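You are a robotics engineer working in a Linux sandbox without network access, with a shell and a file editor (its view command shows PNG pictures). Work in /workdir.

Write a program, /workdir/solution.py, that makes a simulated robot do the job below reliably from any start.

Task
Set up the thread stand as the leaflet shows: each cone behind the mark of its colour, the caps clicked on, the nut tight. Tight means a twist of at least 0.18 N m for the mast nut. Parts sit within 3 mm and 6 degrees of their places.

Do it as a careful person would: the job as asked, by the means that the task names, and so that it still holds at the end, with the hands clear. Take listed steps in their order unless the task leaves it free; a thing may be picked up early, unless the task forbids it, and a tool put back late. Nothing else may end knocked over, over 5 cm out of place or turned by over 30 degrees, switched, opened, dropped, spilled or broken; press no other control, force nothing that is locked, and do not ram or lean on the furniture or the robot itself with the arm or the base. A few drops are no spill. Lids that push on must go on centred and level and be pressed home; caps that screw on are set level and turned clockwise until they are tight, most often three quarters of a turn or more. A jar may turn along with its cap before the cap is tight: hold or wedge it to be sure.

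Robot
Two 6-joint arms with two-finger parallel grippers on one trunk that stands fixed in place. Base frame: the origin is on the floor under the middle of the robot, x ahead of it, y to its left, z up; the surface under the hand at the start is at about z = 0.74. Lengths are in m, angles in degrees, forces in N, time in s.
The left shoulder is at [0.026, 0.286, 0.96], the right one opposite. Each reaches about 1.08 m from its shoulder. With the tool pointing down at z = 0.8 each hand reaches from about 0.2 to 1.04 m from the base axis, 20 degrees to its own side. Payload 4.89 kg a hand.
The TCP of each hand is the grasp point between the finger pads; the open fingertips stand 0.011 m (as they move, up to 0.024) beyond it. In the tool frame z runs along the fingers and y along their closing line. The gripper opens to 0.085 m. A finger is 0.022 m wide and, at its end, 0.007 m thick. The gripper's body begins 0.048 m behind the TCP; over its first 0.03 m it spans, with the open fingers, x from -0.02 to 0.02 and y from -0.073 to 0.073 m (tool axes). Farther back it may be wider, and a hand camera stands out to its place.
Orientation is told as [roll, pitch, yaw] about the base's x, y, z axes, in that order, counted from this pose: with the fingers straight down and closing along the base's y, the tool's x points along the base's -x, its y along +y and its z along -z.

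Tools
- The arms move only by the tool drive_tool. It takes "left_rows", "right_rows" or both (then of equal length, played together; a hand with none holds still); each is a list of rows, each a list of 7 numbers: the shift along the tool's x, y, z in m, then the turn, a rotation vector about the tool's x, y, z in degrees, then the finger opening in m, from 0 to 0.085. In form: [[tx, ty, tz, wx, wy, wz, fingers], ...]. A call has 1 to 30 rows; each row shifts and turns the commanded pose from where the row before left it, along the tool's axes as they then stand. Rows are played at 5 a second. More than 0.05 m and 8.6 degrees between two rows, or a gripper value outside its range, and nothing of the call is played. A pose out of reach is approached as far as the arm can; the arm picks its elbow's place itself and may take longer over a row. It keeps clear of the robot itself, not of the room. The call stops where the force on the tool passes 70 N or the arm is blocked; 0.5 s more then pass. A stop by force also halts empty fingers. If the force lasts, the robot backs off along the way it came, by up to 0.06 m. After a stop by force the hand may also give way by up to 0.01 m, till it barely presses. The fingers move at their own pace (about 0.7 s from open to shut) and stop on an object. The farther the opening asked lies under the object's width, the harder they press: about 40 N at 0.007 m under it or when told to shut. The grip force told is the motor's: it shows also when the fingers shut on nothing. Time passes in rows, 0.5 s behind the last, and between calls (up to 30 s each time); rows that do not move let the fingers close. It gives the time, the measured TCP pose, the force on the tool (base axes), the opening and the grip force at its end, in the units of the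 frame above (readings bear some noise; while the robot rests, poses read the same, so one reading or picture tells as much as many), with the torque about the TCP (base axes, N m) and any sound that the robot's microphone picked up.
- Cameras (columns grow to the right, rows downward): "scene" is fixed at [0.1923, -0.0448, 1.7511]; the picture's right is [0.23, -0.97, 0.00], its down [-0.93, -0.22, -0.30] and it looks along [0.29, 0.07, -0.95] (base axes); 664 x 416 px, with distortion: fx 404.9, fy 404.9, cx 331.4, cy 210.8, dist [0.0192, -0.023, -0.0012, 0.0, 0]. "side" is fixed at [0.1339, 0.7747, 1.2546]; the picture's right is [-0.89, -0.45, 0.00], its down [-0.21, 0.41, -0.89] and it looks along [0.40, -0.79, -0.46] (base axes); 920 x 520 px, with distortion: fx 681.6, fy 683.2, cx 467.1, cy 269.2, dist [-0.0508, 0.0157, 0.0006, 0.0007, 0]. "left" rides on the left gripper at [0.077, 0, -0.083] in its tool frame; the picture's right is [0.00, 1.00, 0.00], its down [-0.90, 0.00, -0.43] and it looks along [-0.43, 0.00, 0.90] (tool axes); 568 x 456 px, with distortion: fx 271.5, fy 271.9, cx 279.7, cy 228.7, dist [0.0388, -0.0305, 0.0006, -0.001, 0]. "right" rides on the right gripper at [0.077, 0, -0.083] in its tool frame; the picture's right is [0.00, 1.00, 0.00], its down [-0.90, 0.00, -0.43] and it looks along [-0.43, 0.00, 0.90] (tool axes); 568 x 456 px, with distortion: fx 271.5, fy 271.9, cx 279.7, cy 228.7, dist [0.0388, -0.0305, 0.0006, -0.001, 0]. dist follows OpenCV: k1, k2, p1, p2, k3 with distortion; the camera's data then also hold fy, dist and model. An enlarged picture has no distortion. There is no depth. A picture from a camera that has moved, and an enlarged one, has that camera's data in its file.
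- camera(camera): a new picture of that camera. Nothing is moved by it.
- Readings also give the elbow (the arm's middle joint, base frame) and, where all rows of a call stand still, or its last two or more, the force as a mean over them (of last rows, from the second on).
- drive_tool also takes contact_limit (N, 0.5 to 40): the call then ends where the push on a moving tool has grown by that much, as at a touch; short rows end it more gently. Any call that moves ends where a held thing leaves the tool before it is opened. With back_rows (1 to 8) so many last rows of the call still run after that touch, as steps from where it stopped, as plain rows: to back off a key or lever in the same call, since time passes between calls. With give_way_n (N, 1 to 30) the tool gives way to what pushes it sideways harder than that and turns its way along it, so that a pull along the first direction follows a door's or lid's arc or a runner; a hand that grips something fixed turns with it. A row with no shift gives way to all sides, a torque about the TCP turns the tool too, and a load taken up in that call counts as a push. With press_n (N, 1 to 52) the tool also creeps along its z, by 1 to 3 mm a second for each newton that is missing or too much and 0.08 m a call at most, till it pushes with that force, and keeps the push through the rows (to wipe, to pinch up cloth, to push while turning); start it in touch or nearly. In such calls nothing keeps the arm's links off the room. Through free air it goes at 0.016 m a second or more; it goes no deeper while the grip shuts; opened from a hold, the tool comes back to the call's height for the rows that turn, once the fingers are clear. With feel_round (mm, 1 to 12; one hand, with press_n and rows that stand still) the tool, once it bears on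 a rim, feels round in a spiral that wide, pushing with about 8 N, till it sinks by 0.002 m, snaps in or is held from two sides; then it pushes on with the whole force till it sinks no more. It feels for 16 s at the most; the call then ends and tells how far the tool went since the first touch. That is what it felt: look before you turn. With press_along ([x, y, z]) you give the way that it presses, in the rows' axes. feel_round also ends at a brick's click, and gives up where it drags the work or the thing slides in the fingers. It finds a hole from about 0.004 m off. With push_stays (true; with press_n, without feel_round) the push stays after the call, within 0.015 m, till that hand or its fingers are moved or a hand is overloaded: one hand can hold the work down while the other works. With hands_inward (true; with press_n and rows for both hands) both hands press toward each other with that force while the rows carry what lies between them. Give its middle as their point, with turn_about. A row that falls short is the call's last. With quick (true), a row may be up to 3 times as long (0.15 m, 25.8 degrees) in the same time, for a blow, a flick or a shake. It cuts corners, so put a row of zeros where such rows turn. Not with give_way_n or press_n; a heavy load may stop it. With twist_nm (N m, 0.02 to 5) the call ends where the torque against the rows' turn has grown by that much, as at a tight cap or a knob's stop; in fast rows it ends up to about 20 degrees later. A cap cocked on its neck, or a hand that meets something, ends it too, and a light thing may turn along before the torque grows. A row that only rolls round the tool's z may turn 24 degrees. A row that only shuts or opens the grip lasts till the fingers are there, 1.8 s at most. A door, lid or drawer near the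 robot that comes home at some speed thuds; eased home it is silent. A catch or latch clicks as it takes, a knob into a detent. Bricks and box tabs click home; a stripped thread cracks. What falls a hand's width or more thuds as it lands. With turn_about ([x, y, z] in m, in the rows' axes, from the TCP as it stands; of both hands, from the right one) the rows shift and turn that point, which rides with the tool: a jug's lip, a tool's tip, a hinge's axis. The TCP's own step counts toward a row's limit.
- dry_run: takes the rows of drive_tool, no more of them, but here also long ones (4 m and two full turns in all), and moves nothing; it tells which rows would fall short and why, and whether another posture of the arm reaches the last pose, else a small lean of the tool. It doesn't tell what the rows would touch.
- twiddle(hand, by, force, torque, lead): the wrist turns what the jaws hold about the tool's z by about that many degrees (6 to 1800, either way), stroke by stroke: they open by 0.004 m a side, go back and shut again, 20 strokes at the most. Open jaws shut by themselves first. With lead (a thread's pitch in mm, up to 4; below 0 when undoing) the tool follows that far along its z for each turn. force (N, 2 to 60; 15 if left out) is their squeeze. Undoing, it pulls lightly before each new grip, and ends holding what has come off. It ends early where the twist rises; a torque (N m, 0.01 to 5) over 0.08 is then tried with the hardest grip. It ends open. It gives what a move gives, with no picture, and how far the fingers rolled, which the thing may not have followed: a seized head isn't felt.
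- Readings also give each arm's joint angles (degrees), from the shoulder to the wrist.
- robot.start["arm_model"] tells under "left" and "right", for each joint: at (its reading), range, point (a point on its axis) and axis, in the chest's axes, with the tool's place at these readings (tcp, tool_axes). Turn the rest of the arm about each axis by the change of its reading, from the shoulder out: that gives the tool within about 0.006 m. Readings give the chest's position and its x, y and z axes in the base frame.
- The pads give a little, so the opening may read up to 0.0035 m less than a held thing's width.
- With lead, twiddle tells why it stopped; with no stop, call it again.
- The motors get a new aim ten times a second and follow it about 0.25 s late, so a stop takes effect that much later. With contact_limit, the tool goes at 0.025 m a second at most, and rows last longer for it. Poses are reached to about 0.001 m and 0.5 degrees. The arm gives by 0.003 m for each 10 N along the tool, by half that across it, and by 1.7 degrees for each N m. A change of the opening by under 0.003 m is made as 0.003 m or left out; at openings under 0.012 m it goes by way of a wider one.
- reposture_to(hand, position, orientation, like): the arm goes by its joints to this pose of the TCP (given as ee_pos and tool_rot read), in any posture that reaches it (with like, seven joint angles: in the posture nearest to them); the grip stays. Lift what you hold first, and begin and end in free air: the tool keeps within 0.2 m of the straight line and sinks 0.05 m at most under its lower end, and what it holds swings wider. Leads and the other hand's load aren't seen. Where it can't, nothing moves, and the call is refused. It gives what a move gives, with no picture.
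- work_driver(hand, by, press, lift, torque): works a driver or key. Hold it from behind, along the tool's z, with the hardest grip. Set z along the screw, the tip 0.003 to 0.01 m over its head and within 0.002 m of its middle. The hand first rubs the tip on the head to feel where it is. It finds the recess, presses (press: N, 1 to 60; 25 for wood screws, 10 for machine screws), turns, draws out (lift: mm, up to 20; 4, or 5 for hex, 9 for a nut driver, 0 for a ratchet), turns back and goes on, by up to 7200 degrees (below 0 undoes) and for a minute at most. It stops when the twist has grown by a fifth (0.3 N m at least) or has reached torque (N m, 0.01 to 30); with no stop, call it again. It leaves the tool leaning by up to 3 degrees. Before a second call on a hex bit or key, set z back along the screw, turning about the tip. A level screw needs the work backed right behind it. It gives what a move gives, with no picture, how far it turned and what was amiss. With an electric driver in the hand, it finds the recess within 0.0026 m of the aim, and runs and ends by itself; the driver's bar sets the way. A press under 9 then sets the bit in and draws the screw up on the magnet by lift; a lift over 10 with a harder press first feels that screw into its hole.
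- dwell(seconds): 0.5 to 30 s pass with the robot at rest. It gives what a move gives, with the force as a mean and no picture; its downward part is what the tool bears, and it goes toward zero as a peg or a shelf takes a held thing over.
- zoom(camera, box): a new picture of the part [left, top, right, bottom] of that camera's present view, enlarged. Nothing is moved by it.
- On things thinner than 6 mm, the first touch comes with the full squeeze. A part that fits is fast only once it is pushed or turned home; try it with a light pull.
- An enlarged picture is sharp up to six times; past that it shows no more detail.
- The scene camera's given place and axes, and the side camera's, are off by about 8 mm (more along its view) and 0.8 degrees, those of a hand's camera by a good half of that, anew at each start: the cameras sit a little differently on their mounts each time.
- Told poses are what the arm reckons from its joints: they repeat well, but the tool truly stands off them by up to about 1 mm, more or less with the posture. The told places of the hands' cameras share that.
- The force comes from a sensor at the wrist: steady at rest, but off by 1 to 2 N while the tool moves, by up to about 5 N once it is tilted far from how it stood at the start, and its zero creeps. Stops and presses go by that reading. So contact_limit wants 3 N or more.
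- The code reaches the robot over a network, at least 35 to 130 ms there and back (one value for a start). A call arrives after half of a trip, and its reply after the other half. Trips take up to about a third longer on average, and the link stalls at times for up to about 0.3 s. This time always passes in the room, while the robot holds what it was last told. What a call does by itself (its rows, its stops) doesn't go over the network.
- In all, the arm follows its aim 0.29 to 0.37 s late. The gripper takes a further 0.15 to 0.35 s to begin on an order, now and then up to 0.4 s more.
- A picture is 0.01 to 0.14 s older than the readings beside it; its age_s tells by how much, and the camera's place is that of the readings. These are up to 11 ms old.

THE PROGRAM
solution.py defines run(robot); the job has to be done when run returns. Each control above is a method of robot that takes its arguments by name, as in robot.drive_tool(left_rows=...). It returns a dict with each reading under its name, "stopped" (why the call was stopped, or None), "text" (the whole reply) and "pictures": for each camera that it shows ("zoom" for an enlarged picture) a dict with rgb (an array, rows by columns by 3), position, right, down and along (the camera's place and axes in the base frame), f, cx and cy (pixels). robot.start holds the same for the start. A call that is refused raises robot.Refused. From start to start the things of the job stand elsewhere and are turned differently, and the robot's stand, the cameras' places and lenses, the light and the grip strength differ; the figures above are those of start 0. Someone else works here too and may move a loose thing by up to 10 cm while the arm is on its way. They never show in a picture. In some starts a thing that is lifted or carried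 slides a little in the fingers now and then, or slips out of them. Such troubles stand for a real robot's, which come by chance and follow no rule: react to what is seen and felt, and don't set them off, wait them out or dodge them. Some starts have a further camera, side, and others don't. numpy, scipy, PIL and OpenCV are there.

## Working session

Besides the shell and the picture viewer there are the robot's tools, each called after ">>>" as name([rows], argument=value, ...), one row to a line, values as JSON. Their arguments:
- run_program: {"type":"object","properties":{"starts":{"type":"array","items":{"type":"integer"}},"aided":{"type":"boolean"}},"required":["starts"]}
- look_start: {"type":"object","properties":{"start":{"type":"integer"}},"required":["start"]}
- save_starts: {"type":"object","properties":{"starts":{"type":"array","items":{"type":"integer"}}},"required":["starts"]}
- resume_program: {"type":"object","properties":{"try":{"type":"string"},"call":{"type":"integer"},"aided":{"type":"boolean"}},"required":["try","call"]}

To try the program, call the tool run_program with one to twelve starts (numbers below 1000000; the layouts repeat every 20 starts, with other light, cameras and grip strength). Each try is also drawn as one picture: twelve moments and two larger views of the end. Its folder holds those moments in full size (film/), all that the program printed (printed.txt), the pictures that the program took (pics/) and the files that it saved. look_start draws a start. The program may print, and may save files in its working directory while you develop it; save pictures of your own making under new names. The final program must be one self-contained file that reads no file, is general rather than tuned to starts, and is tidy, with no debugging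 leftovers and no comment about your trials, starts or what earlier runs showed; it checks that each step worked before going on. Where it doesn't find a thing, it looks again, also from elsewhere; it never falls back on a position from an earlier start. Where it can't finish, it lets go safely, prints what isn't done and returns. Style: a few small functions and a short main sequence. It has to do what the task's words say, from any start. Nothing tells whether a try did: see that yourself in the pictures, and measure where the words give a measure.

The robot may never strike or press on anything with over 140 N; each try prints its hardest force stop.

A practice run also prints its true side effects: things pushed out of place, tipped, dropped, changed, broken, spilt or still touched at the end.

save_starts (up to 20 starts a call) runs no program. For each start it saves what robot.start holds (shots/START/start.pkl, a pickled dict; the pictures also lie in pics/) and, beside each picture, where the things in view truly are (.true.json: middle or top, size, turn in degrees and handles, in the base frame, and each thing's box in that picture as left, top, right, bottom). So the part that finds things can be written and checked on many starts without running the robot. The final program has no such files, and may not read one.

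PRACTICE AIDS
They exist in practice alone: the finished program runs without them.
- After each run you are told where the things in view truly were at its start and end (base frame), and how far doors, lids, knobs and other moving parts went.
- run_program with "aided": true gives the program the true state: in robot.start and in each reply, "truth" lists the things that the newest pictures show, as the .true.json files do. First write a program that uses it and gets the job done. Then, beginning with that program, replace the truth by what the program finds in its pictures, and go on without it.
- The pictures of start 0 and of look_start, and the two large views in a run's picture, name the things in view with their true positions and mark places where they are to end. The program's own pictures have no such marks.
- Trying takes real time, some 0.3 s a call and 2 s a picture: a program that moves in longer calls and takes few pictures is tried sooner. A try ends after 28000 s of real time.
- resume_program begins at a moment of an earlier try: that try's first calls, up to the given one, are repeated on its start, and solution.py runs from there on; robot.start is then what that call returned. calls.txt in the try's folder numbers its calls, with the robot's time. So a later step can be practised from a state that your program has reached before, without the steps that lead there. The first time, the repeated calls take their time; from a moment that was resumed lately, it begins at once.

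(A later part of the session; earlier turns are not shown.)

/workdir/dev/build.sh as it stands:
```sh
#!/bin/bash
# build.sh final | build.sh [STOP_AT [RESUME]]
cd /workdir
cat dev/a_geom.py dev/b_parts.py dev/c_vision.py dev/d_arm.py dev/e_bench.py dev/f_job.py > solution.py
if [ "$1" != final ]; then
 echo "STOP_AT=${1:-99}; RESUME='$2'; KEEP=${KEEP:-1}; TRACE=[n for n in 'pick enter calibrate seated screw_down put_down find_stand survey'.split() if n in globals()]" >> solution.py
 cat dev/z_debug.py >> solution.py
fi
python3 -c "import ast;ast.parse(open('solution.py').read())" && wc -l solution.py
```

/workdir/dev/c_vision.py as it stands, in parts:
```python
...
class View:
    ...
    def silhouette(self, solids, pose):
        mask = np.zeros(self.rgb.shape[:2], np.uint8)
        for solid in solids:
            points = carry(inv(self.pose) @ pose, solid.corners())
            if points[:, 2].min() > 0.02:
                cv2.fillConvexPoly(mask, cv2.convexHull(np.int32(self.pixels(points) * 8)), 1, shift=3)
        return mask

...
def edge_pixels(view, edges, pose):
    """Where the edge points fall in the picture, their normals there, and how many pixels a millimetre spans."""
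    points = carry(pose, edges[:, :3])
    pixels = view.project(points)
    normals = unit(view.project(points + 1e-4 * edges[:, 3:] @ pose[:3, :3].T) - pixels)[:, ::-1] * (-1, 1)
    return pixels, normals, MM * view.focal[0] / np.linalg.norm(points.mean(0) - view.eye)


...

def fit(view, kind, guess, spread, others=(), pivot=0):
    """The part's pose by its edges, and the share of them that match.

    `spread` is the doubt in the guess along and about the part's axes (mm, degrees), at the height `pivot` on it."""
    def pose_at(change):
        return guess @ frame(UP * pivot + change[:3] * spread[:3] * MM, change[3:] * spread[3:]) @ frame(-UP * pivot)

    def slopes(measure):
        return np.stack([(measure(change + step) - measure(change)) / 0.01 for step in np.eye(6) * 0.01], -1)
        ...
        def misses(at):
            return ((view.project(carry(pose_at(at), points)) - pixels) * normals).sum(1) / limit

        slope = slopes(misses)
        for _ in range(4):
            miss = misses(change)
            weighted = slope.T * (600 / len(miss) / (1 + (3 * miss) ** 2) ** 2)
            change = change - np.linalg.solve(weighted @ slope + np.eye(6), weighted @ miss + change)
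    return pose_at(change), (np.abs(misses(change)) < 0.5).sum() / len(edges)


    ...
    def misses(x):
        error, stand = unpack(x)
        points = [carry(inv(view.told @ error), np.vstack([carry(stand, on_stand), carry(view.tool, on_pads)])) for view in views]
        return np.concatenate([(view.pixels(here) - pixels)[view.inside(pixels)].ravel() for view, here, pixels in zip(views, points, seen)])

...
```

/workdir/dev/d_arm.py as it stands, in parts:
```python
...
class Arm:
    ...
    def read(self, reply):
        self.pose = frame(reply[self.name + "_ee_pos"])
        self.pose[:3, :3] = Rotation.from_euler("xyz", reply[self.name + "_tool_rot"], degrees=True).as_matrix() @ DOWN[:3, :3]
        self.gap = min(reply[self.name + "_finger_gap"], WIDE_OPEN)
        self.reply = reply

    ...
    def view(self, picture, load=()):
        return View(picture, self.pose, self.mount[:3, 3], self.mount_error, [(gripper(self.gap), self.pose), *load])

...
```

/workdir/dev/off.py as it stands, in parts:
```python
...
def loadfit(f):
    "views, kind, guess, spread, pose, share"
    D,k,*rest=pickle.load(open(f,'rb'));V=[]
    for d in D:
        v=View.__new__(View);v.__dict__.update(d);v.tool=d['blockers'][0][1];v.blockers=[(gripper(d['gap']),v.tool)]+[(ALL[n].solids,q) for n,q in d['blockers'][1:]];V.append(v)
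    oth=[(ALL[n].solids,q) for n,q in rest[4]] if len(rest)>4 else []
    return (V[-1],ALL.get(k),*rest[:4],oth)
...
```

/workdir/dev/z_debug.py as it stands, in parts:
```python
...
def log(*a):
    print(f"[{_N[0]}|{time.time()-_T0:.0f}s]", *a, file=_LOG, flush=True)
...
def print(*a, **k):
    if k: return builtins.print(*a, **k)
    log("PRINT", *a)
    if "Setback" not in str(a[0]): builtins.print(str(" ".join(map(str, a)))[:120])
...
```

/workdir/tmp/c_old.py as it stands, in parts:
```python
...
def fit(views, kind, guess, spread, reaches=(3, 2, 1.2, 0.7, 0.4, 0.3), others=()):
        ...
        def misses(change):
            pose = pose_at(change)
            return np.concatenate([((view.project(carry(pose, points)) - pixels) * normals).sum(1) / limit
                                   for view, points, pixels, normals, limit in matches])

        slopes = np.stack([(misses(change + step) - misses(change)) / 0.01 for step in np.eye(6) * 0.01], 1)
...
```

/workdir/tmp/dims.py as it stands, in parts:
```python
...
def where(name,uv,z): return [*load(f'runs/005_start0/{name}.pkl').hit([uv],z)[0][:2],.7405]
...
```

>>> run_program(starts=[42])

```text
start 42: the program ran to its end; ended at 13 s after 124 calls; force stops 0; side effects: none; picture: runs/022_start42/film.png
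truly, at the start (base frame, m): thread stand base middle [0.472, 0.07, 0.801], turned -90.0 degrees; cone cushion middle [0.57, 0.201, 0.744], turned -122.0 degrees; cone holder middle [0.315, 0.431, 0.758], turned 43.0 degrees; thread cone middle [0.58, 0.299, 0.782], turned -80.0 degrees; cone cushion middle [0.373, 0.066, 0.744], turned 81.0 degrees; cone holder middle [0.424, 0.44, 0.758], turned 90.0 degrees; thread cone middle [0.437, 0.308, 0.782], turned -84.0 degrees; cone cushion middle [0.286, -0.252, 0.744], turned -155.0 degrees; cone holder middle [0.571, 0.121, 0.758], turned -102.0 degrees; thread cone middle [0.638, 0.39, 0.782], turned -66.0 degrees; cone cushion middle [0.372, -0.046, 0.744], turned -121.0 degrees; cone holder middle [0.369, 0.221, 0.758], turned -148.0 degrees; thread cone middle [0.519, 0.418, 0.782], turned -98.0 degrees; mast foot middle [0.505, -0.156, 0.795], turned -85.0 degrees; mast rod middle [0.511, -0.215, 0.802], turned -85.0 degrees; thread guide bar middle [0.305, 0.07, 0.745], turned -90.0 degrees
truly, at the end (base frame, m): thread stand base middle [0.472, 0.07, 0.801], turned -90.0 degrees; cone cushion middle [0.57, 0.201, 0.744], turned -122.0 degrees; cone holder middle [0.315, 0.431, 0.758], turned 43.0 degrees; thread cone middle [0.58, 0.299, 0.782], turned -80.0 degrees; cone cushion middle [0.373, 0.066, 0.744], turned 81.0 degrees; cone holder middle [0.424, 0.44, 0.758], turned 90.0 degrees; thread cone middle [0.437, 0.308, 0.782], turned -84.0 degrees; cone cushion middle [0.286, -0.252, 0.744], turned -155.0 degrees; cone holder middle [0.571, 0.121, 0.758], turned -102.0 degrees; thread cone middle [0.638, 0.39, 0.782], turned -66.0 degrees; cone cushion middle [0.372, -0.046, 0.744], turned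 -121.0 degrees; cone holder middle [0.369, 0.221, 0.758], turned -148.0 degrees; thread cone middle [0.519, 0.418, 0.782], turned -98.0 degrees; mast foot middle [0.505, -0.156, 0.795], turned -85.0 degrees; mast rod middle [0.511, -0.215, 0.802], turned -85.0 degrees; thread guide bar middle [0.305, 0.07, 0.745], turned -90.0 degrees
```

```bash
cd /workdir; cut -c1-700 $(ls -d runs/*_start42 | tail -1)/log.txt
```

```text
[0|2s]       off goal [ 0.1 -0.1 -0.6] [0. 0. 0.]
[0|2s] {'stopped': None, 'text': "left hand would fall short: row 2 (row 2: the arm would meet the robot's body; short by 0.036 m and 0.0 degrees; no clear posture reaches the last pose from here; it does with the tool turned by [-11.0, 11.0, 0.0] degrees about the base axes)", 'left hand would fall short': "row 2 (row 2: the arm would meet the robot's body; short by 0.036 m and 0.0 degrees; no clear posture reaches the last pose from here; it does with the tool turned by [-11.0, 11.0, 0.0] degrees about the base axes)"}
[0|2s] {'stopped': None, 'text': 'every row is in reach', 'every row is in reach': ''}
[0|3s] 0.26 0.5 BBBBB left hand would fall short: row 2 (row 2: the arm would meet the robot's body; short by 0.092 m and 0.0 degrees; another posture of the arm reaches the last pose)
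[0|3s] 0.29 0.5 BBBBB 
[0|4s] 0.32 0.5 BBBBB 
[0|5s] 0.35 0.5 ..... 
[0|5s] 0.26 0.43 BBBBB left hand would fall short: row 1, 2 (row 1: the arm would meet the robot's body; short by 0.017 m and 8.0 degrees; another posture of the arm reaches the last pose)
[0|6s] 0.29 0.43 BBBBB 
[0|7s] 0.32 0.43 BBBBB 
[0|7s] 0.35 0.43 ..... 
[0|8s] 0.26 0.35 BBBBB left hand would fall short: row 2 (row 2: the arm would meet the robot's body; short by 0.158 m and 0.0 degrees; another posture of the arm reaches the last pose)
[0|8s] 0.29 0.35 BBBBB 
[0|9s] 0.32 0.35 BBBBB 
[0|9s] 0.35 0.35 ..... 
[0|10s] 0.26 0.25 BBBBB left hand would fall short: row 2 (row 2: the arm would meet the robot's body; short by 0.038 m and 0.0 degrees; no clear posture reaches the last pose from here; it does with the tool turned by [5.0,
[0|11s] 0.29 0.25 ..... 
[0|11s] 0.32 0.25 ..... 
[0|12s] 0.35 0.25 ..... 
[0|12s] 0.26 0.1 ..... every row is in reach
[0|13s] 0.29 0.1 ..... 
[0|13s] 0.32 0.1 ..... 
[0|14s] 0.35 0.1 ..... 
[0|14s] 0.26 -0.05 ..... every row is in reach
[0|15s] 0.29 -0.05 ..... 
[0|15s] 0.32 -0.05 ..... 
[0|16s] 0.35 -0.05 ..... 
```

```bash
cd /workdir; df -h . | tail -1; du -sh runs; python3 - <<'E'
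p='dev/c_vision.py'; s=open(p).read()
old='''    return pose_at(change), (np.abs(misses(change)) < 0.5).sum() / len(edges)
'''
new='''    pose = pose_at(change)
    matched = weights(view, kind, pose, pixels, normals)[np.abs(misses(change)) < 0.7]
    return pose, matched.sum() / weights(view, kind, pose, *edge_pixels(view, edges, pose)[:2]).sum()
'''
assert old in s
s=s.replace(old,new)
s=s.replace('''def fit(view, kind, guess, spread, others=(), pivot=0):''','''def weights(view, kind, pose, pixels, normals):
    """Edges within the part's outline count little: glare or gloom may hide them."""
    body = view.silhouette(kind.solids, pose)
    u, v = np.clip(np.int32(pixels + normals * np.array([-5, 5])[:, None, None]), 0, view.size - 1).T
    return np.where(body[v, u].all(1), 0.2, 1)


def fit(view, kind, guess, spread, others=(), pivot=0):''')
open(p,'w').write(s)
E
cat > tmp/t3.py <<'E'
exec(open('/workdir/dev/off.py').read())
import collections,sys
res=collections.defaultdict(list)
for f in sorted(sum([glob.glob(f'/workdir/runs/{r}*/f*.pkl') for r in sys.argv[1:]],[])):
    try: v,kind,guess,spread,pose,share,oth=loadfit(f)
    except Exception as e: continue
    if kind is None: continue
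    p,s=fit(v,kind,guess,spread,oth)
    res[kind.name.split()[-1]].append((round(share,2),round(s,2)))
for k,v in res.items(): print(k,[(float(a),float(b)) for a,b in v][:14])
E
time python3 tmp/t3.py 012 013 014 015
```

```text
/dev/vda        252G  2.9G   79G   4% /
1.4G	runs
cushion [(0.93, 0.93), (0.95, 0.97), (0.67, 0.79), (0.82, 0.83), (0.93, 0.95), (0.95, 0.97), (0.9, 0.94), (0.84, 0.83), (0.95, 0.96), (0.97, 0.99), (0.86, 0.93), (0.84, 0.83)]
stand [(0.85, 0.94), (0.92, 0.96), (0.93, 0.96), (0.85, 0.93), (0.85, 0.91), (0.86, 0.91), (0.89, 0.97), (0.86, 0.94), (0.85, 0.91), (0.9, 0.96), (0.35, 0.46), (0.84, 0.89), (0.88, 0.94), (0.92, 0.97)]
pin [(0.85, 0.91), (0.8, 0.89), (0.98, 0.99), (0.89, 0.94), (0.9, 0.94), (0.89, 0.95), (0.83, 0.86), (0.95, 1.0), (0.89, 0.94), (0.91, 0.94), (0.93, 0.97), (0.92, 0.94), (0.97, 0.87), (0.94, 0.9)]
holder [(0.67, 0.72), (0.67, 0.81), (0.71, 0.81), (0.65, 0.7), (0.64, 0.64), (0.69, 0.83), (0.69, 0.77), (0.59, 0.62), (0.67, 0.71), (0.66, 0.89), (0.66, 0.87), (0.66, 0.71), (0.7, 0.73), (0.77, 0.9)]
cone [(0.75, 0.86), (0.71, 0.82), (0.76, 0.83), (0.63, 0.7), (0.75, 0.89), (0.71, 0.83), (0.74, 0.85), (0.65, 0.78), (0.77, 0.9), (0.71, 0.83), (0.74, 0.85), (0.72, 0.8), (0.75, 0.88), (0.72, 0.79)]
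cap [(0.73, 0.89), (0.76, 0.92), (0.71, 0.89), (0.77, 0.99), (0.73, 0.88), (0.74, 0.94), (0.67, 0.91), (0.88, 0.89), (0.87, 0.9), (0.82, 0.9), (0.89, 0.92), (0.87, 0.89), (0.88, 0.92), (0.83, 0.93)]
foot [(0.79, 0.96), (0.94, 1.0), (0.84, 0.95), (0.79, 0.85)]
socket [(0.93, 0.98)]
rod [(0.38, 0.42), (0.76, 0.95), (0.77, 0.9), (0.32, 0.42), (0.76, 0.93), (0.82, 0.87), (0.81, 0.94)]
head [(0.96, 0.97), (0.99, 0.99)]
bar [(1.0, 1.0), (0.96, 1.0), (0.8, 0.91)]
spigot [(0.68, 0.84)]
real	0m10.035s
user	0m9.564s
sys	0m0.975s
```

```bash
cd /workdir; dev/build.sh 99
```

```text
1321 solution.py
```

>>> run_program(starts=[43,46,47,48,49,50,51,52,53,54,55,56])

```text
start 43: the program ran to its end; ended at 867 s after 532 calls; force stops 0; side effects: none; picture: runs/023_start43/film.png
truly, at the start (base frame, m): thread stand base middle [0.597, -0.076, 0.801], turned -104.0 degrees; cone cushion middle [0.369, 0.223, 0.744], turned 46.0 degrees; cone holder middle [0.595, 0.224, 0.758], turned -73.0 degrees; thread cone middle [0.632, 0.156, 0.782], turned -80.0 degrees; cone cushion middle [0.463, 0.036, 0.744], turned -109.0 degrees; cone holder middle [0.481, 0.311, 0.758], turned -25.0 degrees; thread cone middle [0.48, 0.138, 0.782], turned -71.0 degrees; cone cushion middle [0.433, -0.125, 0.744], turned -32.0 degrees; cone holder middle [0.363, 0.109, 0.758], turned -94.0 degrees; thread cone middle [0.669, 0.241, 0.782], turned -26.0 degrees; cone cushion middle [0.388, -0.472, 0.744], turned -75.0 degrees; cone holder middle [0.57, 0.288, 0.758], turned 111.0 degrees; thread cone middle [0.498, 0.229, 0.782], turned -93.0 degrees; mast foot middle [0.58, -0.341, 0.795], turned -96.0 degrees; mast rod middle [0.574, -0.4, 0.802], turned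 -96.0 degrees; thread guide bar middle [0.319, -0.152, 0.745], turned -78.0 degrees
truly, at the end (base frame, m): thread stand base middle [0.597, -0.076, 0.801], turned -103.0 degrees; cone cushion middle [0.576, -0.196, 0.758], turned 120.0 degrees; cone holder middle [0.617, -0.027, 0.781], turned -165.0 degrees; thread cone middle [0.634, 0.042, 0.805], turned 177.0 degrees; cone cushion middle [0.633, 0.041, 0.758], turned 151.0 degrees; cone holder middle [0.633, 0.041, 0.781], turned -97.0 degrees; thread cone middle [0.617, -0.027, 0.805], turned -176.0 degrees; cone cushion middle [0.617, -0.027, 0.758], turned -136.0 degrees; cone holder middle [0.593, -0.128, 0.781], turned -20.0 degrees; thread cone middle [0.593, -0.128, 0.805], turned 51.0 degrees; cone cushion middle [0.593, -0.129, 0.758], turned 1.0 degrees; cone holder middle [0.576, -0.197, 0.781], turned -170.0 degrees; thread cone middle [0.576, -0.197, 0.805], turned -17.0 degrees; mast foot middle [0.605, -0.078, 0.805], turned 76.0 degrees; mast rod middle [0.605, -0.078, 0.892], turned 74.0 degrees; thread guide bar middle [0.605, -0.078, 0.933], turned -102.0 degrees
The thread stand is set up.

start 46: the program ran to its end; ended at 279 s after 183 calls; force stops 0; side effects: none; picture: runs/023_start46/film.png
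truly, at the start (base frame, m): thread stand base middle [0.465, -0.073, 0.801], turned -87.0 degrees; cone cushion middle [0.598, -0.005, 0.744], turned 142.0 degrees; cone holder middle [0.756, 0.241, 0.758], turned 179.0 degrees; thread cone middle [0.624, 0.104, 0.782], turned -113.0 degrees; cone cushion middle [0.365, 0.161, 0.744], turned 86.0 degrees; cone holder middle [0.568, 0.305, 0.758], turned 119.0 degrees; thread cone middle [0.44, 0.14, 0.782], turned -97.0 degrees; cone cushion middle [0.304, -0.447, 0.744], turned -17.0 degrees; cone holder middle [0.299, 0.273, 0.758], turned 63.0 degrees; thread cone middle [0.593, 0.21, 0.782], turned -82.0 degrees; cone cushion middle [0.592, -0.18, 0.744], turned 7.0 degrees; cone holder middle [0.414, 0.238, 0.758], turned 147.0 degrees; thread cone middle [0.491, 0.222, 0.782], turned -81.0 degrees; mast foot middle [0.507, -0.325, 0.795], turned -82.0 degrees; mast rod middle [0.516, -0.385, 0.802], turned -82.0 degrees; thread guide bar middle [0.314, -0.065, 0.745], turned -91.0 degrees
truly, at the end (base frame, m): thread stand base middle [0.465, -0.073, 0.801], turned -87.0 degrees; cone cushion middle [0.47, -0.021, 0.758], turned 50.0 degrees; cone holder middle [0.756, 0.241, 0.758], turned 179.0 degrees; thread cone middle [0.624, 0.104, 0.782], turned -113.0 degrees; cone cushion middle [0.476, -0.125, 0.758], turned 177.0 degrees; cone holder middle [0.568, 0.305, 0.758], turned 119.0 degrees; thread cone middle [0.44, 0.14, 0.782], turned -97.0 degrees; cone cushion middle [0.304, -0.447, 0.744], turned -17.0 degrees; cone holder middle [0.299, 0.273, 0.758], turned 63.0 degrees; thread cone middle [0.593, 0.21, 0.782], turned -82.0 degrees; cone cushion middle [0.465, 0.049, 0.758], turned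 -71.0 degrees; cone holder middle [0.414, 0.238, 0.758], turned 147.0 degrees; thread cone middle [0.491, 0.222, 0.782], turned -81.0 degrees; mast foot middle [0.507, -0.325, 0.795], turned -82.0 degrees; mast rod middle [0.516, -0.385, 0.802], turned -82.0 degrees; thread guide bar middle [0.314, -0.065, 0.745], turned -91.0 degrees
Not done: cushion, holder, holder, holder, holder, yellow cone, green cone, red cone, blue cone, cap, cap, cap, cap, mas

start 47: the program ran to its end; ended at 743 s after 465 calls; force stops 0; side effects: none; picture: runs/023_start47/film.png
truly, at the start (base frame, m): thread stand base middle [0.582, -0.058, 0.801], turned -90.0 degrees; cone cushion middle [0.45, -0.077, 0.744], turned 4.0 degrees; cone holder middle [0.542, 0.401, 0.758], turned 129.0 degrees; thread cone middle [0.694, 0.13, 0.782], turned -107.0 degrees; cone cushion middle [0.707, -0.067, 0.744], turned -60.0 degrees; cone holder middle [0.43, 0.031, 0.758], turned 21.0 degrees; thread cone middle [0.599, 0.164, 0.782], turned -117.0 degrees; cone cushion middle [0.386, -0.382, 0.744], turned 108.0 degrees; cone holder middle [0.474, 0.156, 0.758], turned -164.0 degrees; thread cone middle [0.72, 0.272, 0.782], turned -91.0 degrees; cone cushion middle [0.46, -0.167, 0.744], turned -87.0 degrees; cone holder middle [0.44, 0.284, 0.758], turned -137.0 degrees; thread cone middle [0.593, 0.287, 0.782], turned -94.0 degrees; mast foot middle [0.615, -0.285, 0.795], turned -96.0 degrees; mast rod middle [0.609, -0.345, 0.802], turned -96.0 degrees; thread guide bar middle [0.358, -0.061, 0.745], turned -85.0 degrees
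truly, at the end (base frame, m): thread stand base middle [0.582, -0.058, 0.801], turned -90.0 degrees; cone cushion middle [0.591, -0.181, 0.758], turned 97.0 degrees; cone holder middle [0.591, -0.181, 0.781], turned -140.0 degrees; thread cone middle [0.59, 0.064, 0.805], turned 164.0 degrees; cone cushion middle [0.591, -0.111, 0.758], turned 29.0 degrees; cone holder middle [0.59, 0.064, 0.781], turned -69.0 degrees; thread cone middle [0.558, 0.125, 0.771], turned -46.0 degrees; cone cushion middle [0.59, -0.006, 0.758], turned 12.0 degrees; cone holder middle [0.59, -0.007, 0.781], turned 113.0 degrees; thread cone middle [0.72, 0.272, 0.782], turned -91.0 degrees; cone cushion middle [0.589, 0.063, 0.758], turned -170.0 degrees; cone holder middle [0.591, -0.11, 0.781], turned -47.0 degrees; thread cone middle [0.593, 0.287, 0.782], turned -94.0 degrees; mast foot middle [0.615, -0.285, 0.795], turned -96.0 degrees; mast rod middle [0.609, -0.345, 0.802], turned -96.0 degrees; thread guide bar middle [0.358, -0.061, 0.745], turned -85.0 degrees
Not done: green cone, red cone, blue cone, cap, cap, cap, cap, mast foot, mast rod, guide bar, nut

start 48: the program ran to its end; ended at 727 s after 448 calls; force stops 0; side effects: none; picture: runs/023_start48/film.png
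truly, at the start (base frame, m): thread stand base middle [0.61, -0.047, 0.801], turned 103.0 degrees; cone cushion middle [0.384, 0.331, 0.744], turned 98.0 degrees; cone holder middle [0.397, 0.188, 0.758], turned -15.0 degrees; thread cone middle [0.69, 0.2, 0.782], turned -94.0 degrees; cone cushion middle [0.483, 0.007, 0.744], turned -97.0 degrees; cone holder middle [0.474, 0.216, 0.758], turned 164.0 degrees; thread cone middle [0.469, 0.124, 0.782], turned -113.0 degrees; cone cushion middle [0.48, -0.075, 0.744], turned -90.0 degrees; cone holder middle [0.565, 0.315, 0.758], turned 18.0 degrees; thread cone middle [0.79, 0.207, 0.782], turned -57.0 degrees; cone cushion middle [0.427, -0.401, 0.744], turned -7.0 degrees; cone holder middle [0.636, 0.406, 0.758], turned 158.0 degrees; thread cone middle [0.591, 0.236, 0.782], turned -93.0 degrees; mast foot middle [0.603, -0.301, 0.795], turned -82.0 degrees; mast rod middle [0.612, -0.36, 0.802], turned -82.0 degrees; thread guide bar middle [0.416, -0.08, 0.745], turned 94.0 degrees
truly, at the end (base frame, m): thread stand base middle [0.61, -0.047, 0.801], turned 103.0 degrees; cone cushion middle [0.614, -0.1, 0.758], turned -155.0 degrees; cone holder middle [0.576, 0.07, 0.781], turned -96.0 degrees; thread cone middle [0.63, -0.168, 0.805], turned 8.0 degrees; cone cushion middle [0.591, 0.002, 0.758], turned -178.0 degrees; cone holder middle [0.591, 0.002, 0.781], turned 81.0 degrees; thread cone middle [0.615, -0.1, 0.805], turned -4.0 degrees; cone cushion middle [0.63, -0.167, 0.758], turned -32.0 degrees; cone holder middle [0.614, -0.1, 0.781], turned 151.0 degrees; thread cone middle [0.858, 0.216, 0.763], turned -86.0 degrees; cone cushion middle [0.576, 0.07, 0.758], turned -91.0 degrees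; cone holder middle [0.63, -0.168, 0.781], turned -101.0 degrees; thread cone middle [0.591, 0.236, 0.782], turned -93.0 degrees; mast foot middle [0.603, -0.301, 0.795], turned -82.0 degrees; mast rod middle [0.612, -0.36, 0.802], turned -82.0 degrees; thread guide bar middle [0.416, -0.08, 0.745], turned 94.0 degrees
Not done: red cone, blue cone, cap, cap, cap, cap, mast foot, mast rod, guide bar, nut

start 49: the program ran to its end; ended at 820 s after 487 calls; force stops 0; side effects: none; picture: runs/023_start49/film.png
truly, at the start (base frame, m): thread stand base middle [0.623, -0.144, 0.801], turned -82.0 degrees; cone cushion middle [0.44, 0.007, 0.744], turned -163.0 degrees; cone holder middle [0.473, -0.094, 0.758], turned -113.0 degrees; thread cone middle [0.663, 0.073, 0.782], turned -88.0 degrees; cone cushion middle [0.494, -0.25, 0.744], turned 82.0 degrees; cone holder middle [0.625, 0.254, 0.758], turned -97.0 degrees; thread cone middle [0.568, 0.099, 0.782], turned -78.0 degrees; cone cushion middle [0.345, -0.415, 0.744], turned -69.0 degrees; cone holder middle [0.517, 0.022, 0.758], turned -168.0 degrees; thread cone middle [0.702, 0.176, 0.782], turned -80.0 degrees; cone cushion middle [0.622, -0.51, 0.744], turned -96.0 degrees; cone holder middle [0.38, 0.256, 0.758], turned -74.0 degrees; thread cone middle [0.45, 0.103, 0.782], turned -83.0 degrees; mast foot middle [0.578, -0.373, 0.795], turned -92.0 degrees; mast rod middle [0.577, -0.433, 0.802], turned -92.0 degrees; thread guide bar middle [0.345, -0.211, 0.745], turned -87.0 degrees
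truly, at the end (base frame, m): thread stand base middle [0.622, -0.144, 0.801], turned -82.0 degrees; cone cushion middle [0.647, -0.264, 0.758], turned -91.0 degrees; cone holder middle [0.623, -0.092, 0.781], turned 167.0 degrees; thread cone middle [0.615, -0.023, 0.805], turned -171.0 degrees; cone cushion middle [0.623, -0.091, 0.758], turned -8.0 degrees; cone holder middle [0.614, -0.022, 0.781], turned 177.0 degrees; thread cone middle [0.623, -0.091, 0.805], turned -161.0 degrees; cone cushion middle [0.637, -0.195, 0.758], turned 22.0 degrees; cone holder middle [0.637, -0.195, 0.781], turned -85.0 degrees; thread cone middle [0.637, -0.196, 0.805], turned 19.0 degrees; cone cushion middle [0.614, -0.022, 0.758], turned -156.0 degrees; cone holder middle [0.646, -0.264, 0.781], turned 30.0 degrees; thread cone middle [0.488, 0.111, 0.763], turned 17.0 degrees; mast foot middle [0.578, -0.373, 0.795], turned -92.0 degrees; mast rod middle [0.577, -0.433, 0.802], turned -92.0 degrees; thread guide bar middle [0.345, -0.211, 0.745], turned -87.0 degrees
Not done: blue cone, cap, cap, cap, cap, mast foot, mast rod, guide bar, nut

start 50: the program ran to its end; ended at 803 s after 511 calls; force stops 0; side effects: none; picture: runs/023_start50/film.png
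truly, at the start (base frame, m): thread stand base middle [0.478, 0.01, 0.801], turned 174.0 degrees; cone cushion middle [0.389, 0.189, 0.744], turned -171.0 degrees; cone holder middle [0.398, 0.114, 0.758], turned 143.0 degrees; thread cone middle [0.662, 0.192, 0.782], turned -86.0 degrees; cone cushion middle [0.599, -0.167, 0.744], turned -90.0 degrees; cone holder middle [0.382, 0.361, 0.758], turned -42.0 degrees; thread cone middle [0.553, 0.134, 0.782], turned -94.0 degrees; cone cushion middle [0.425, -0.131, 0.744], turned -85.0 degrees; cone holder middle [0.722, 0.365, 0.758], turned 174.0 degrees; thread cone middle [0.639, 0.279, 0.782], turned -106.0 degrees; cone cushion middle [0.628, -0.394, 0.744], turned -87.0 degrees; cone holder middle [0.66, 0.108, 0.758], turned -13.0 degrees; thread cone middle [0.556, 0.311, 0.782], turned -111.0 degrees; mast foot middle [0.554, -0.258, 0.795], turned -88.0 degrees; mast rod middle [0.556, -0.318, 0.802], turned -88.0 degrees; thread guide bar middle [0.328, -0.237, 0.745], turned -99.0 degrees
truly, at the end (base frame, m): thread stand base middle [0.479, 0.01, 0.801], turned 174.0 degrees; cone cushion middle [0.426, 0.007, 0.758], turned -143.0 degrees; cone holder middle [0.356, 0.015, 0.781], turned 140.0 degrees; thread cone middle [0.599, -0.012, 0.805], turned 28.0 degrees; cone cushion middle [0.599, -0.012, 0.758], turned 23.0 degrees; cone holder middle [0.53, -0.004, 0.781], turned 73.0 degrees; thread cone middle [0.53, -0.004, 0.805], turned -56.0 degrees; cone cushion middle [0.356, 0.015, 0.758], turned -87.0 degrees; cone holder middle [0.599, -0.012, 0.781], turned -76.0 degrees; thread cone middle [0.426, 0.007, 0.805], turned -112.0 degrees; cone cushion middle [0.529, -0.004, 0.758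], turned 29.0 degrees; cone holder middle [0.426, 0.007, 0.781], turned 17.0 degrees; thread cone middle [0.357, 0.016, 0.805], turned -117.0 degrees; mast foot middle [0.478, 0.002, 0.805], turned -6.0 degrees; mast rod middle [0.478, 0.002, 0.892], turned -6.0 degrees; thread guide bar middle [0.478, 0.002, 0.933], turned 176.0 degrees
The thread stand is set up.

start 51: the program ran to its end; ended at 870 s after 548 calls; force stops 0; side effects: none; picture: runs/023_start51/film.png
truly, at the start (base frame, m): thread stand base middle [0.584, 0.003, 0.801], turned -89.0 degrees; cone cushion middle [0.453, -0.039, 0.744], turned -162.0 degrees; cone holder middle [0.375, 0.354, 0.758], turned -125.0 degrees; thread cone middle [0.671, 0.255, 0.782], turned -79.0 degrees; cone cushion middle [0.724, -0.128, 0.744], turned 140.0 degrees; cone holder middle [0.46, 0.335, 0.758], turned 30.0 degrees; thread cone middle [0.594, 0.26, 0.782], turned -88.0 degrees; cone cushion middle [0.693, 0.086, 0.744], turned -30.0 degrees; cone holder middle [0.454, 0.398, 0.758], turned -15.0 degrees; thread cone middle [0.725, 0.365, 0.782], turned -38.0 degrees; cone cushion middle [0.372, -0.204, 0.744], turned 162.0 degrees; cone holder middle [0.453, 0.211, 0.758], turned 36.0 degrees; thread cone middle [0.596, 0.34, 0.782], turned -95.0 degrees; mast foot middle [0.615, -0.255, 0.795], turned -83.0 degrees; mast rod middle [0.622, -0.314, 0.802], turned -83.0 degrees; thread guide bar middle [0.386, 0.105, 0.745], turned -89.0 degrees
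truly, at the end (base frame, m): thread stand base middle [0.584, 0.003, 0.801], turned -89.0 degrees; cone cushion middle [0.591, 0.055, 0.758], turned 103.0 degrees; cone holder middle [0.594, -0.119, 0.781], turned 8.0 degrees; thread cone middle [0.591, 0.125, 0.805], turned -167.0 degrees; cone cushion middle [0.593, -0.119, 0.758], turned -136.0 degrees; cone holder middle [0.591, 0.056, 0.781], turned -64.0 degrees; thread cone middle [0.591, 0.056, 0.805], turned -147.0 degrees; cone cushion middle [0.59, 0.125, 0.758], turned -74.0 degrees; cone holder middle [0.592, -0.049, 0.781], turned 70.0 degrees; thread cone middle [0.592, -0.05, 0.805], turned 53.0 degrees; cone cushion middle [0.592, -0.049, 0.758], turned -101.0 degrees; cone holder middle [0.591, 0.125, 0.781], turned -55.0 degrees; thread cone middle [0.594, -0.119, 0.805], turned -4.0 degrees; mast foot middle [0.592, 0.003, 0.805], turned -90.0 degrees; mast rod middle [0.592, 0.003, 0.892], turned -91.0 degrees; thread guide bar middle [0.592, 0.003, 0.933], turned -88.0 degrees
The thread stand is set up.

start 52: the program ran to its end; ended at 776 s after 463 calls; force stops 0; side effects: none; picture: runs/023_start52/film.png
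truly, at the start (base frame, m): thread stand base middle [0.699, -0.034, 0.801], turned 77.0 degrees; cone cushion middle [0.561, -0.152, 0.744], turned 50.0 degrees; cone holder middle [0.675, 0.387, 0.758], turned 3.0 degrees; thread cone middle [0.741, 0.19, 0.782], turned 5.0 degrees; cone cushion middle [0.452, 0.193, 0.744], turned 46.0 degrees; cone holder middle [0.43, 0.367, 0.758], turned -112.0 degrees; thread cone middle [0.578, 0.195, 0.782], turned -68.0 degrees; cone cushion middle [0.387, -0.165, 0.744], turned -41.0 degrees; cone holder middle [0.848, 0.221, 0.758], turned -31.0 degrees; thread cone middle [0.719, 0.274, 0.782], turned -106.0 degrees; cone cushion middle [0.559, -0.44, 0.744], turned -45.0 degrees; cone holder middle [0.421, 0.098, 0.758], turned 1.0 degrees; thread cone middle [0.602, 0.3, 0.782], turned -90.0 degrees; mast foot middle [0.66, -0.26, 0.795], turned -90.0 degrees; mast rod middle [0.66, -0.32, 0.802], turned -90.0 degrees; thread guide bar middle [0.488, -0.038, 0.745], turned -88.0 degrees
truly, at the end (base frame, m): thread stand base middle [0.699, -0.034, 0.801], turned 77.0 degrees; cone cushion middle [0.679, -0.082, 0.758], turned 121.0 degrees; cone holder middle [0.703, 0.019, 0.781], turned -100.0 degrees; thread cone middle [0.653, 0.223, 0.763], turned -139.0 degrees; cone cushion middle [0.703, 0.019, 0.758], turned -58.0 degrees; cone holder middle [0.72, 0.087, 0.781], turned 143.0 degrees; thread cone middle [0.578, 0.195, 0.782], turned -68.0 degrees; cone cushion middle [0.72, 0.087, 0.758], turned -146.0 degrees; cone holder middle [0.679, -0.083, 0.781], turned 76.0 degrees; thread cone middle [0.71, 0.286, 0.782], turned -150.0 degrees; cone cushion middle [0.663, -0.15, 0.758], turned 32.0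 degrees; cone holder middle [0.663, -0.15, 0.781], turned 76.0 degrees; thread cone middle [0.602, 0.3, 0.782], turned -90.0 degrees; mast foot middle [0.66, -0.26, 0.795], turned -90.0 degrees; mast rod middle [0.66, -0.32, 0.802], turned -90.0 degrees; thread guide bar middle [0.488, -0.038, 0.745], turned -88.0 degrees
Not done: yellow cone, green cone, red cone, blue cone, cap, cap, cap, cap, mast foot, mast rod, guide bar, nut

start 53: the program ran to its end; ended at 785 s after 497 calls; force stops 0; side effects: none; picture: runs/023_start53/film.png
truly, at the start (base frame, m): thread stand base middle [0.671, 0.012, 0.801], turned -88.0 degrees; cone cushion middle [0.571, 0.121, 0.744], turned 162.0 degrees; cone holder middle [0.565, 0.226, 0.758], turned -170.0 degrees; thread cone middle [0.767, 0.227, 0.782], turned -88.0 degrees; cone cushion middle [0.483, 0.224, 0.744], turned -39.0 degrees; cone holder middle [0.685, 0.404, 0.758], turned -153.0 degrees; thread cone middle [0.634, 0.221, 0.782], turned 164.0 degrees; cone cushion middle [0.765, -0.017, 0.744], turned -86.0 degrees; cone holder middle [0.781, 0.138, 0.758], turned 131.0 degrees; thread cone middle [0.768, 0.32, 0.782], turned -85.0 degrees; cone cushion middle [0.492, -0.203, 0.744], turned -3.0 degrees; cone holder middle [0.512, 0.358, 0.758], turned -179.0 degrees; thread cone middle [0.651, 0.333, 0.782], turned -100.0 degrees; mast foot middle [0.711, -0.195, 0.795], turned -94.0 degrees; mast rod middle [0.707, -0.255, 0.802], turned -94.0 degrees; thread guide bar middle [0.476, -0.007, 0.745], turned 106.0 degrees
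truly, at the end (base frame, m): thread stand base middle [0.671, 0.012, 0.801], turned -88.0 degrees; cone cushion middle [0.676, 0.134, 0.758], turned 81.0 degrees; cone holder middle [0.524, 0.315, 0.756], turned -152.0 degrees; thread cone middle [0.767, 0.227, 0.782], turned -88.0 degrees; cone cushion middle [0.678, 0.064, 0.758], turned -133.0 degrees; cone holder middle [0.678, 0.064, 0.781], turned 89.0 degrees; thread cone middle [0.634, 0.221, 0.782], turned 164.0 degrees; cone cushion middle [0.682, -0.11, 0.758], turned -100.0 degrees; cone holder middle [0.675, 0.133, 0.781], turned 69.0 degrees; thread cone middle [0.768, 0.32, 0.782], turned -85.0 degrees; cone cushion middle [0.68, -0.041, 0.758], turned 60.0 degrees; cone holder middle [0.681, -0.04, 0.781], turned -88.0 degrees; thread cone middle [0.651, 0.333, 0.782], turned -100.0 degrees; mast foot middle [0.711, -0.195, 0.795], turned -94.0 degrees; mast rod middle [0.707, -0.255, 0.802], turned -94.0 degrees; thread guide bar middle [0.476, -0.007, 0.745], turned 106.0 degrees
Not done: holder, yellow cone, green cone, red cone, blue cone, cap, cap, cap, cap, mast foot, mast rod, guide bar, nut

start 54: the program ran to its end; ended at 817 s after 511 calls; force stops 0; side effects: none; picture: runs/023_start54/film.png
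truly, at the start (base frame, m): thread stand base middle [0.574, 0.009, 0.801], turned -87.0 degrees; cone cushion middle [0.429, 0.226, 0.744], turned -128.0 degrees; cone holder middle [0.436, 0.367, 0.758], turned -14.0 degrees; thread cone middle [0.735, 0.243, 0.782], turned -170.0 degrees; cone cushion middle [0.468, 0.087, 0.744], turned 112.0 degrees; cone holder middle [0.421, 0.303, 0.758], turned -99.0 degrees; thread cone middle [0.687, 0.156, 0.782], turned 152.0 degrees; cone cushion middle [0.687, -0.082, 0.744], turned 7.0 degrees; cone holder middle [0.457, -0.096, 0.758], turned 104.0 degrees; thread cone middle [0.54, 0.231, 0.782], turned -77.0 degrees; cone cushion middle [0.786, -0.353, 0.744], turned -127.0 degrees; cone holder middle [0.845, 0.384, 0.758], turned -12.0 degrees; thread cone middle [0.634, 0.264, 0.782], turned -95.0 degrees; mast foot middle [0.609, -0.213, 0.795], turned -83.0 degrees; mast rod middle [0.617, -0.272, 0.802], turned -83.0 degrees; thread guide bar middle [0.405, 0.02, 0.745], turned -90.0 degrees
truly, at the end (base frame, m): thread stand base middle [0.574, 0.01, 0.801], turned -87.0 degrees; cone cushion middle [0.576, 0.132, 0.758], turned 171.0 degrees; cone holder middle [0.58, 0.063, 0.781], turned -106.0 degrees; thread cone middle [0.575, 0.134, 0.805], turned 103.0 degrees; cone cushion middle [0.579, 0.063, 0.758], turned 20.0 degrees; cone holder middle [0.584, -0.042, 0.781], turned -8.0 degrees; thread cone middle [0.58, 0.063, 0.805], turned 64.0 degrees; cone cushion middle [0.588, -0.111, 0.758], turned 142.0 degrees; cone holder middle [0.588, -0.112, 0.781], turned -156.0 degrees; thread cone middle [0.584, -0.042, 0.805], turned 16.0 degrees; cone cushion middle [0.584, -0.041, 0.758],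 turned -45.0 degrees; cone holder middle [0.576, 0.133, 0.781], turned -103.0 degrees; thread cone middle [0.588, -0.112, 0.805], turned -2.0 degrees; mast foot middle [0.582, 0.011, 0.805], turned -88.0 degrees; mast rod middle [0.582, 0.011, 0.892], turned -88.0 degrees; thread guide bar middle [0.582, 0.011, 0.933], turned 95.0 degrees
The thread stand is set up.

start 55: the program ran to its end; ended at 847 s after 514 calls; force stops 0; side effects: none; picture: runs/023_start55/film.png
truly, at the start (base frame, m): thread stand base middle [0.577, -0.083, 0.801], turned -77.0 degrees; cone cushion middle [0.439, 0.205, 0.744], turned -156.0 degrees; cone holder middle [0.628, 0.321, 0.758], turned -149.0 degrees; thread cone middle [0.726, 0.152, 0.782], turned -88.0 degrees; cone cushion middle [0.747, 0.039, 0.744], turned 27.0 degrees; cone holder middle [0.5, 0.328, 0.758], turned -114.0 degrees; thread cone middle [0.636, 0.152, 0.782], turned -81.0 degrees; cone cushion middle [0.544, 0.165, 0.744], turned -41.0 degrees; cone holder middle [0.876, 0.231, 0.758], turned -97.0 degrees; thread cone middle [0.769, 0.232, 0.782], turned -114.0 degrees; cone cushion middle [0.718, -0.105, 0.744], turned 161.0 degrees; cone holder middle [0.428, 0.129, 0.758], turned 32.0 degrees; thread cone middle [0.646, 0.23, 0.782], turned -85.0 degrees; mast foot middle [0.66, -0.31, 0.795], turned -90.0 degrees; mast rod middle [0.66, -0.37, 0.802], turned -90.0 degrees; thread guide bar middle [0.452, -0.312, 0.745], turned 87.0 degrees
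truly, at the end (base frame, m): thread stand base middle [0.577, -0.083, 0.801], turned -77.0 degrees; cone cushion middle [0.611, -0.2, 0.758], turned -89.0 degrees; cone holder middle [0.574, -0.03, 0.781], turned 126.0 degrees; thread cone middle [0.558, 0.039, 0.805], turned -166.0 degrees; cone cushion middle [0.596, -0.132, 0.758], turned 127.0 degrees; cone holder middle [0.558, 0.038, 0.781], turned 171.0 degrees; thread cone middle [0.574, -0.03, 0.805], turned 172.0 degrees; cone cushion middle [0.558, 0.038, 0.758], turned -127.0 degrees; cone holder middle [0.612, -0.2, 0.781], turned 3.0 degrees; thread cone middle [0.596, -0.132, 0.805], turned -11.0 degrees; cone cushion middle [0.574, -0.03, 0.758], turned 91.0 degrees; cone holder middle [0.596, -0.132, 0.781], turned 126.0 degrees; thread cone middle [0.612, -0.2, 0.805], turned 18.0 degrees; mast foot middle [0.585, -0.081, 0.805], turned 102.0 degrees; mast rod middle [0.585, -0.08, 0.892], turned 101.0 degrees; thread guide bar middle [0.585, -0.081, 0.933], turned -76.0 degrees
The thread stand is set up.

start 56: the program ran to its end; ended at 460 s after 307 calls; force stops 1, the hardest at 147 N; side effects: none; picture: runs/023_start56/film.png
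truly, at the start (base frame, m): thread stand base middle [0.527, -0.082, 0.801], turned -90.0 degrees; cone cushion middle [0.41, -0.027, 0.744], turned 99.0 degrees; cone holder middle [0.655, 0.034, 0.758], turned 63.0 degrees; thread cone middle [0.638, 0.127, 0.782], turned -5.0 degrees; cone cushion middle [0.322, -0.15, 0.744], turned 145.0 degrees; cone holder middle [0.537, 0.34, 0.758], turned -138.0 degrees; thread cone middle [0.561, 0.15, 0.782], turned -85.0 degrees; cone cushion middle [0.624, -0.084, 0.744], turned -18.0 degrees; cone holder middle [0.469, 0.319, 0.758], turned -73.0 degrees; thread cone middle [0.627, 0.223, 0.782], turned -93.0 degrees; cone cushion middle [0.37, -0.466, 0.744], turned -15.0 degrees; cone holder middle [0.789, 0.176, 0.758], turned 3.0 degrees; thread cone middle [0.514, 0.23, 0.782], turned -97.0 degrees; mast foot middle [0.559, -0.355, 0.795], turned -81.0 degrees; mast rod middle [0.568, -0.415, 0.802], turned -81.0 degrees; thread guide bar middle [0.376, 0.161, 0.745], turned -108.0 degrees
truly, at the end (base frame, m): thread stand base middle [0.527, -0.082, 0.801], turned -90.0 degrees; cone cushion middle [0.535, -0.03, 0.758], turned 17.0 degrees; cone holder middle [0.535, 0.04, 0.817], turned 23.0 degrees; thread cone middle [0.638, 0.127, 0.782], turned -5.0 degrees; cone cushion middle [0.534, 0.04, 0.758], turned 53.0 degrees; cone holder middle [0.504, 0.328, 0.758], turned -169.0 degrees; thread cone middle [0.561, 0.15, 0.782], turned -85.0 degrees; cone cushion middle [0.535, -0.134, 0.758], turned 75.0 degrees; cone holder middle [0.535, 0.039, 0.853], turned -157.0 degrees; thread cone middle [0.627, 0.223, 0.782], turned -93.0 degrees; cone cushion middle [0.536, -0.204, 0.758], turned 76.0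 degrees; cone holder middle [0.535, 0.04, 0.781], turned -64.0 degrees; thread cone middle [0.514, 0.23, 0.782], turned -97.0 degrees; mast foot middle [0.559, -0.355, 0.795], turned -81.0 degrees; mast rod middle [0.568, -0.415, 0.802], turned -81.0 degrees; thread guide bar middle [0.376, 0.161, 0.745], turned -108.0 degrees
Not done: holder, holder, holder, holder, yellow cone, green cone, red cone, blue cone, cap, cap, cap, cap, mast foot, m
```

```bash
cd /workdir; cat > dev/sum.sh <<'E'
#!/bin/bash
# sum.sh runprefix : setbacks by step
for d in /workdir/runs/$1*/; do echo "== $(basename $d) $(grep -E '\] END' $d/log.txt | cut -d' ' -f1)"; awk '/==== STEP/{s=$4" "$5} /SETBACK|Traceback|Error/{m=$0; sub(/.*SETBACK /,"",m); k=s": "m; if(k==last){n++} else {if(last)print "  "c" "last (n>1?" x"n:""); last=k; n=1; c=$1}} END{if(last)print "  "c" "last (n>1?" x"n:"")}' $d/log.txt | cut -c1-150 | head -${N:-12}; done
E
chmod +x dev/sum.sh; dev/sum.sh 023
```

```text
== 023_start43 [532|1393s]
  [49|105s] 0 cushion: no cushion where it seemed to be
  [331|564s] 13 cap: the cap missed the pin
== 023_start46 [183|260s]
  [109|193s] 3 cushion: the right arm was held up (None) x10
== 023_start47 [465|668s]
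  [177|302s] 7 holder: no holder where it seemed to be
  [246|404s] 9 green: the green cone left the fingers
  [362|544s] 9 green: no green cone where it seemed to be x3
== 023_start48 [448|666s]
  [125|215s] 4 holder: no holder where it seemed to be
  [247|426s] 10 red: the red cone left the fingers
== 023_start49 [487|715s]
  [262|439s] 11 blue: the blue cone left the fingers
  [290|477s] 11 blue: no blue cone where it seemed to be x4
== 023_start50 [511|1400s]
== 023_start51 [548|1302s]
  [69|137s] 1 cushion: no cushion where it seemed to be
  [191|316s] 7 holder: the holder left the fingers
== 023_start52 [463|656s]
  [105|181s] 3 cushion: no cushion where it seemed to be
  [237|373s] 8 yellow: the yellow cone left the fingers
  [265|409s] 8 yellow: no yellow cone where it seemed to be x8
== 023_start53 [497|689s]
  [87|154s] 2 cushion: no cushion where it seemed to be
  [98|167s] 2 cushion: the cushion left the fingers
  [205|324s] 6 holder: the holder left the fingers
  [251|385s] 7 holder: no holder where it seemed to be x10
== 023_start54 [511|1323s]
== 023_start55 [514|1276s]
  [131|221s] 4 holder: no holder where it seemed to be
  [317|513s] 13 cap: the cap missed the pin
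== 023_start56 [307|577s]
  [50|99s] 0 cushion: no cushion where it seemed to be
  [107|186s] 2 cushion: the stand had been moved x3
  [248|413s] 4 holder: the holder missed the pin
  [258|441s] 4 holder: the left arm was held up (None) x4
  [298|566s] 4 holder: the left arm was held up (stopped in row 17 (left hand): the force on the tool passed its limit at 147 N (the readings are from
```

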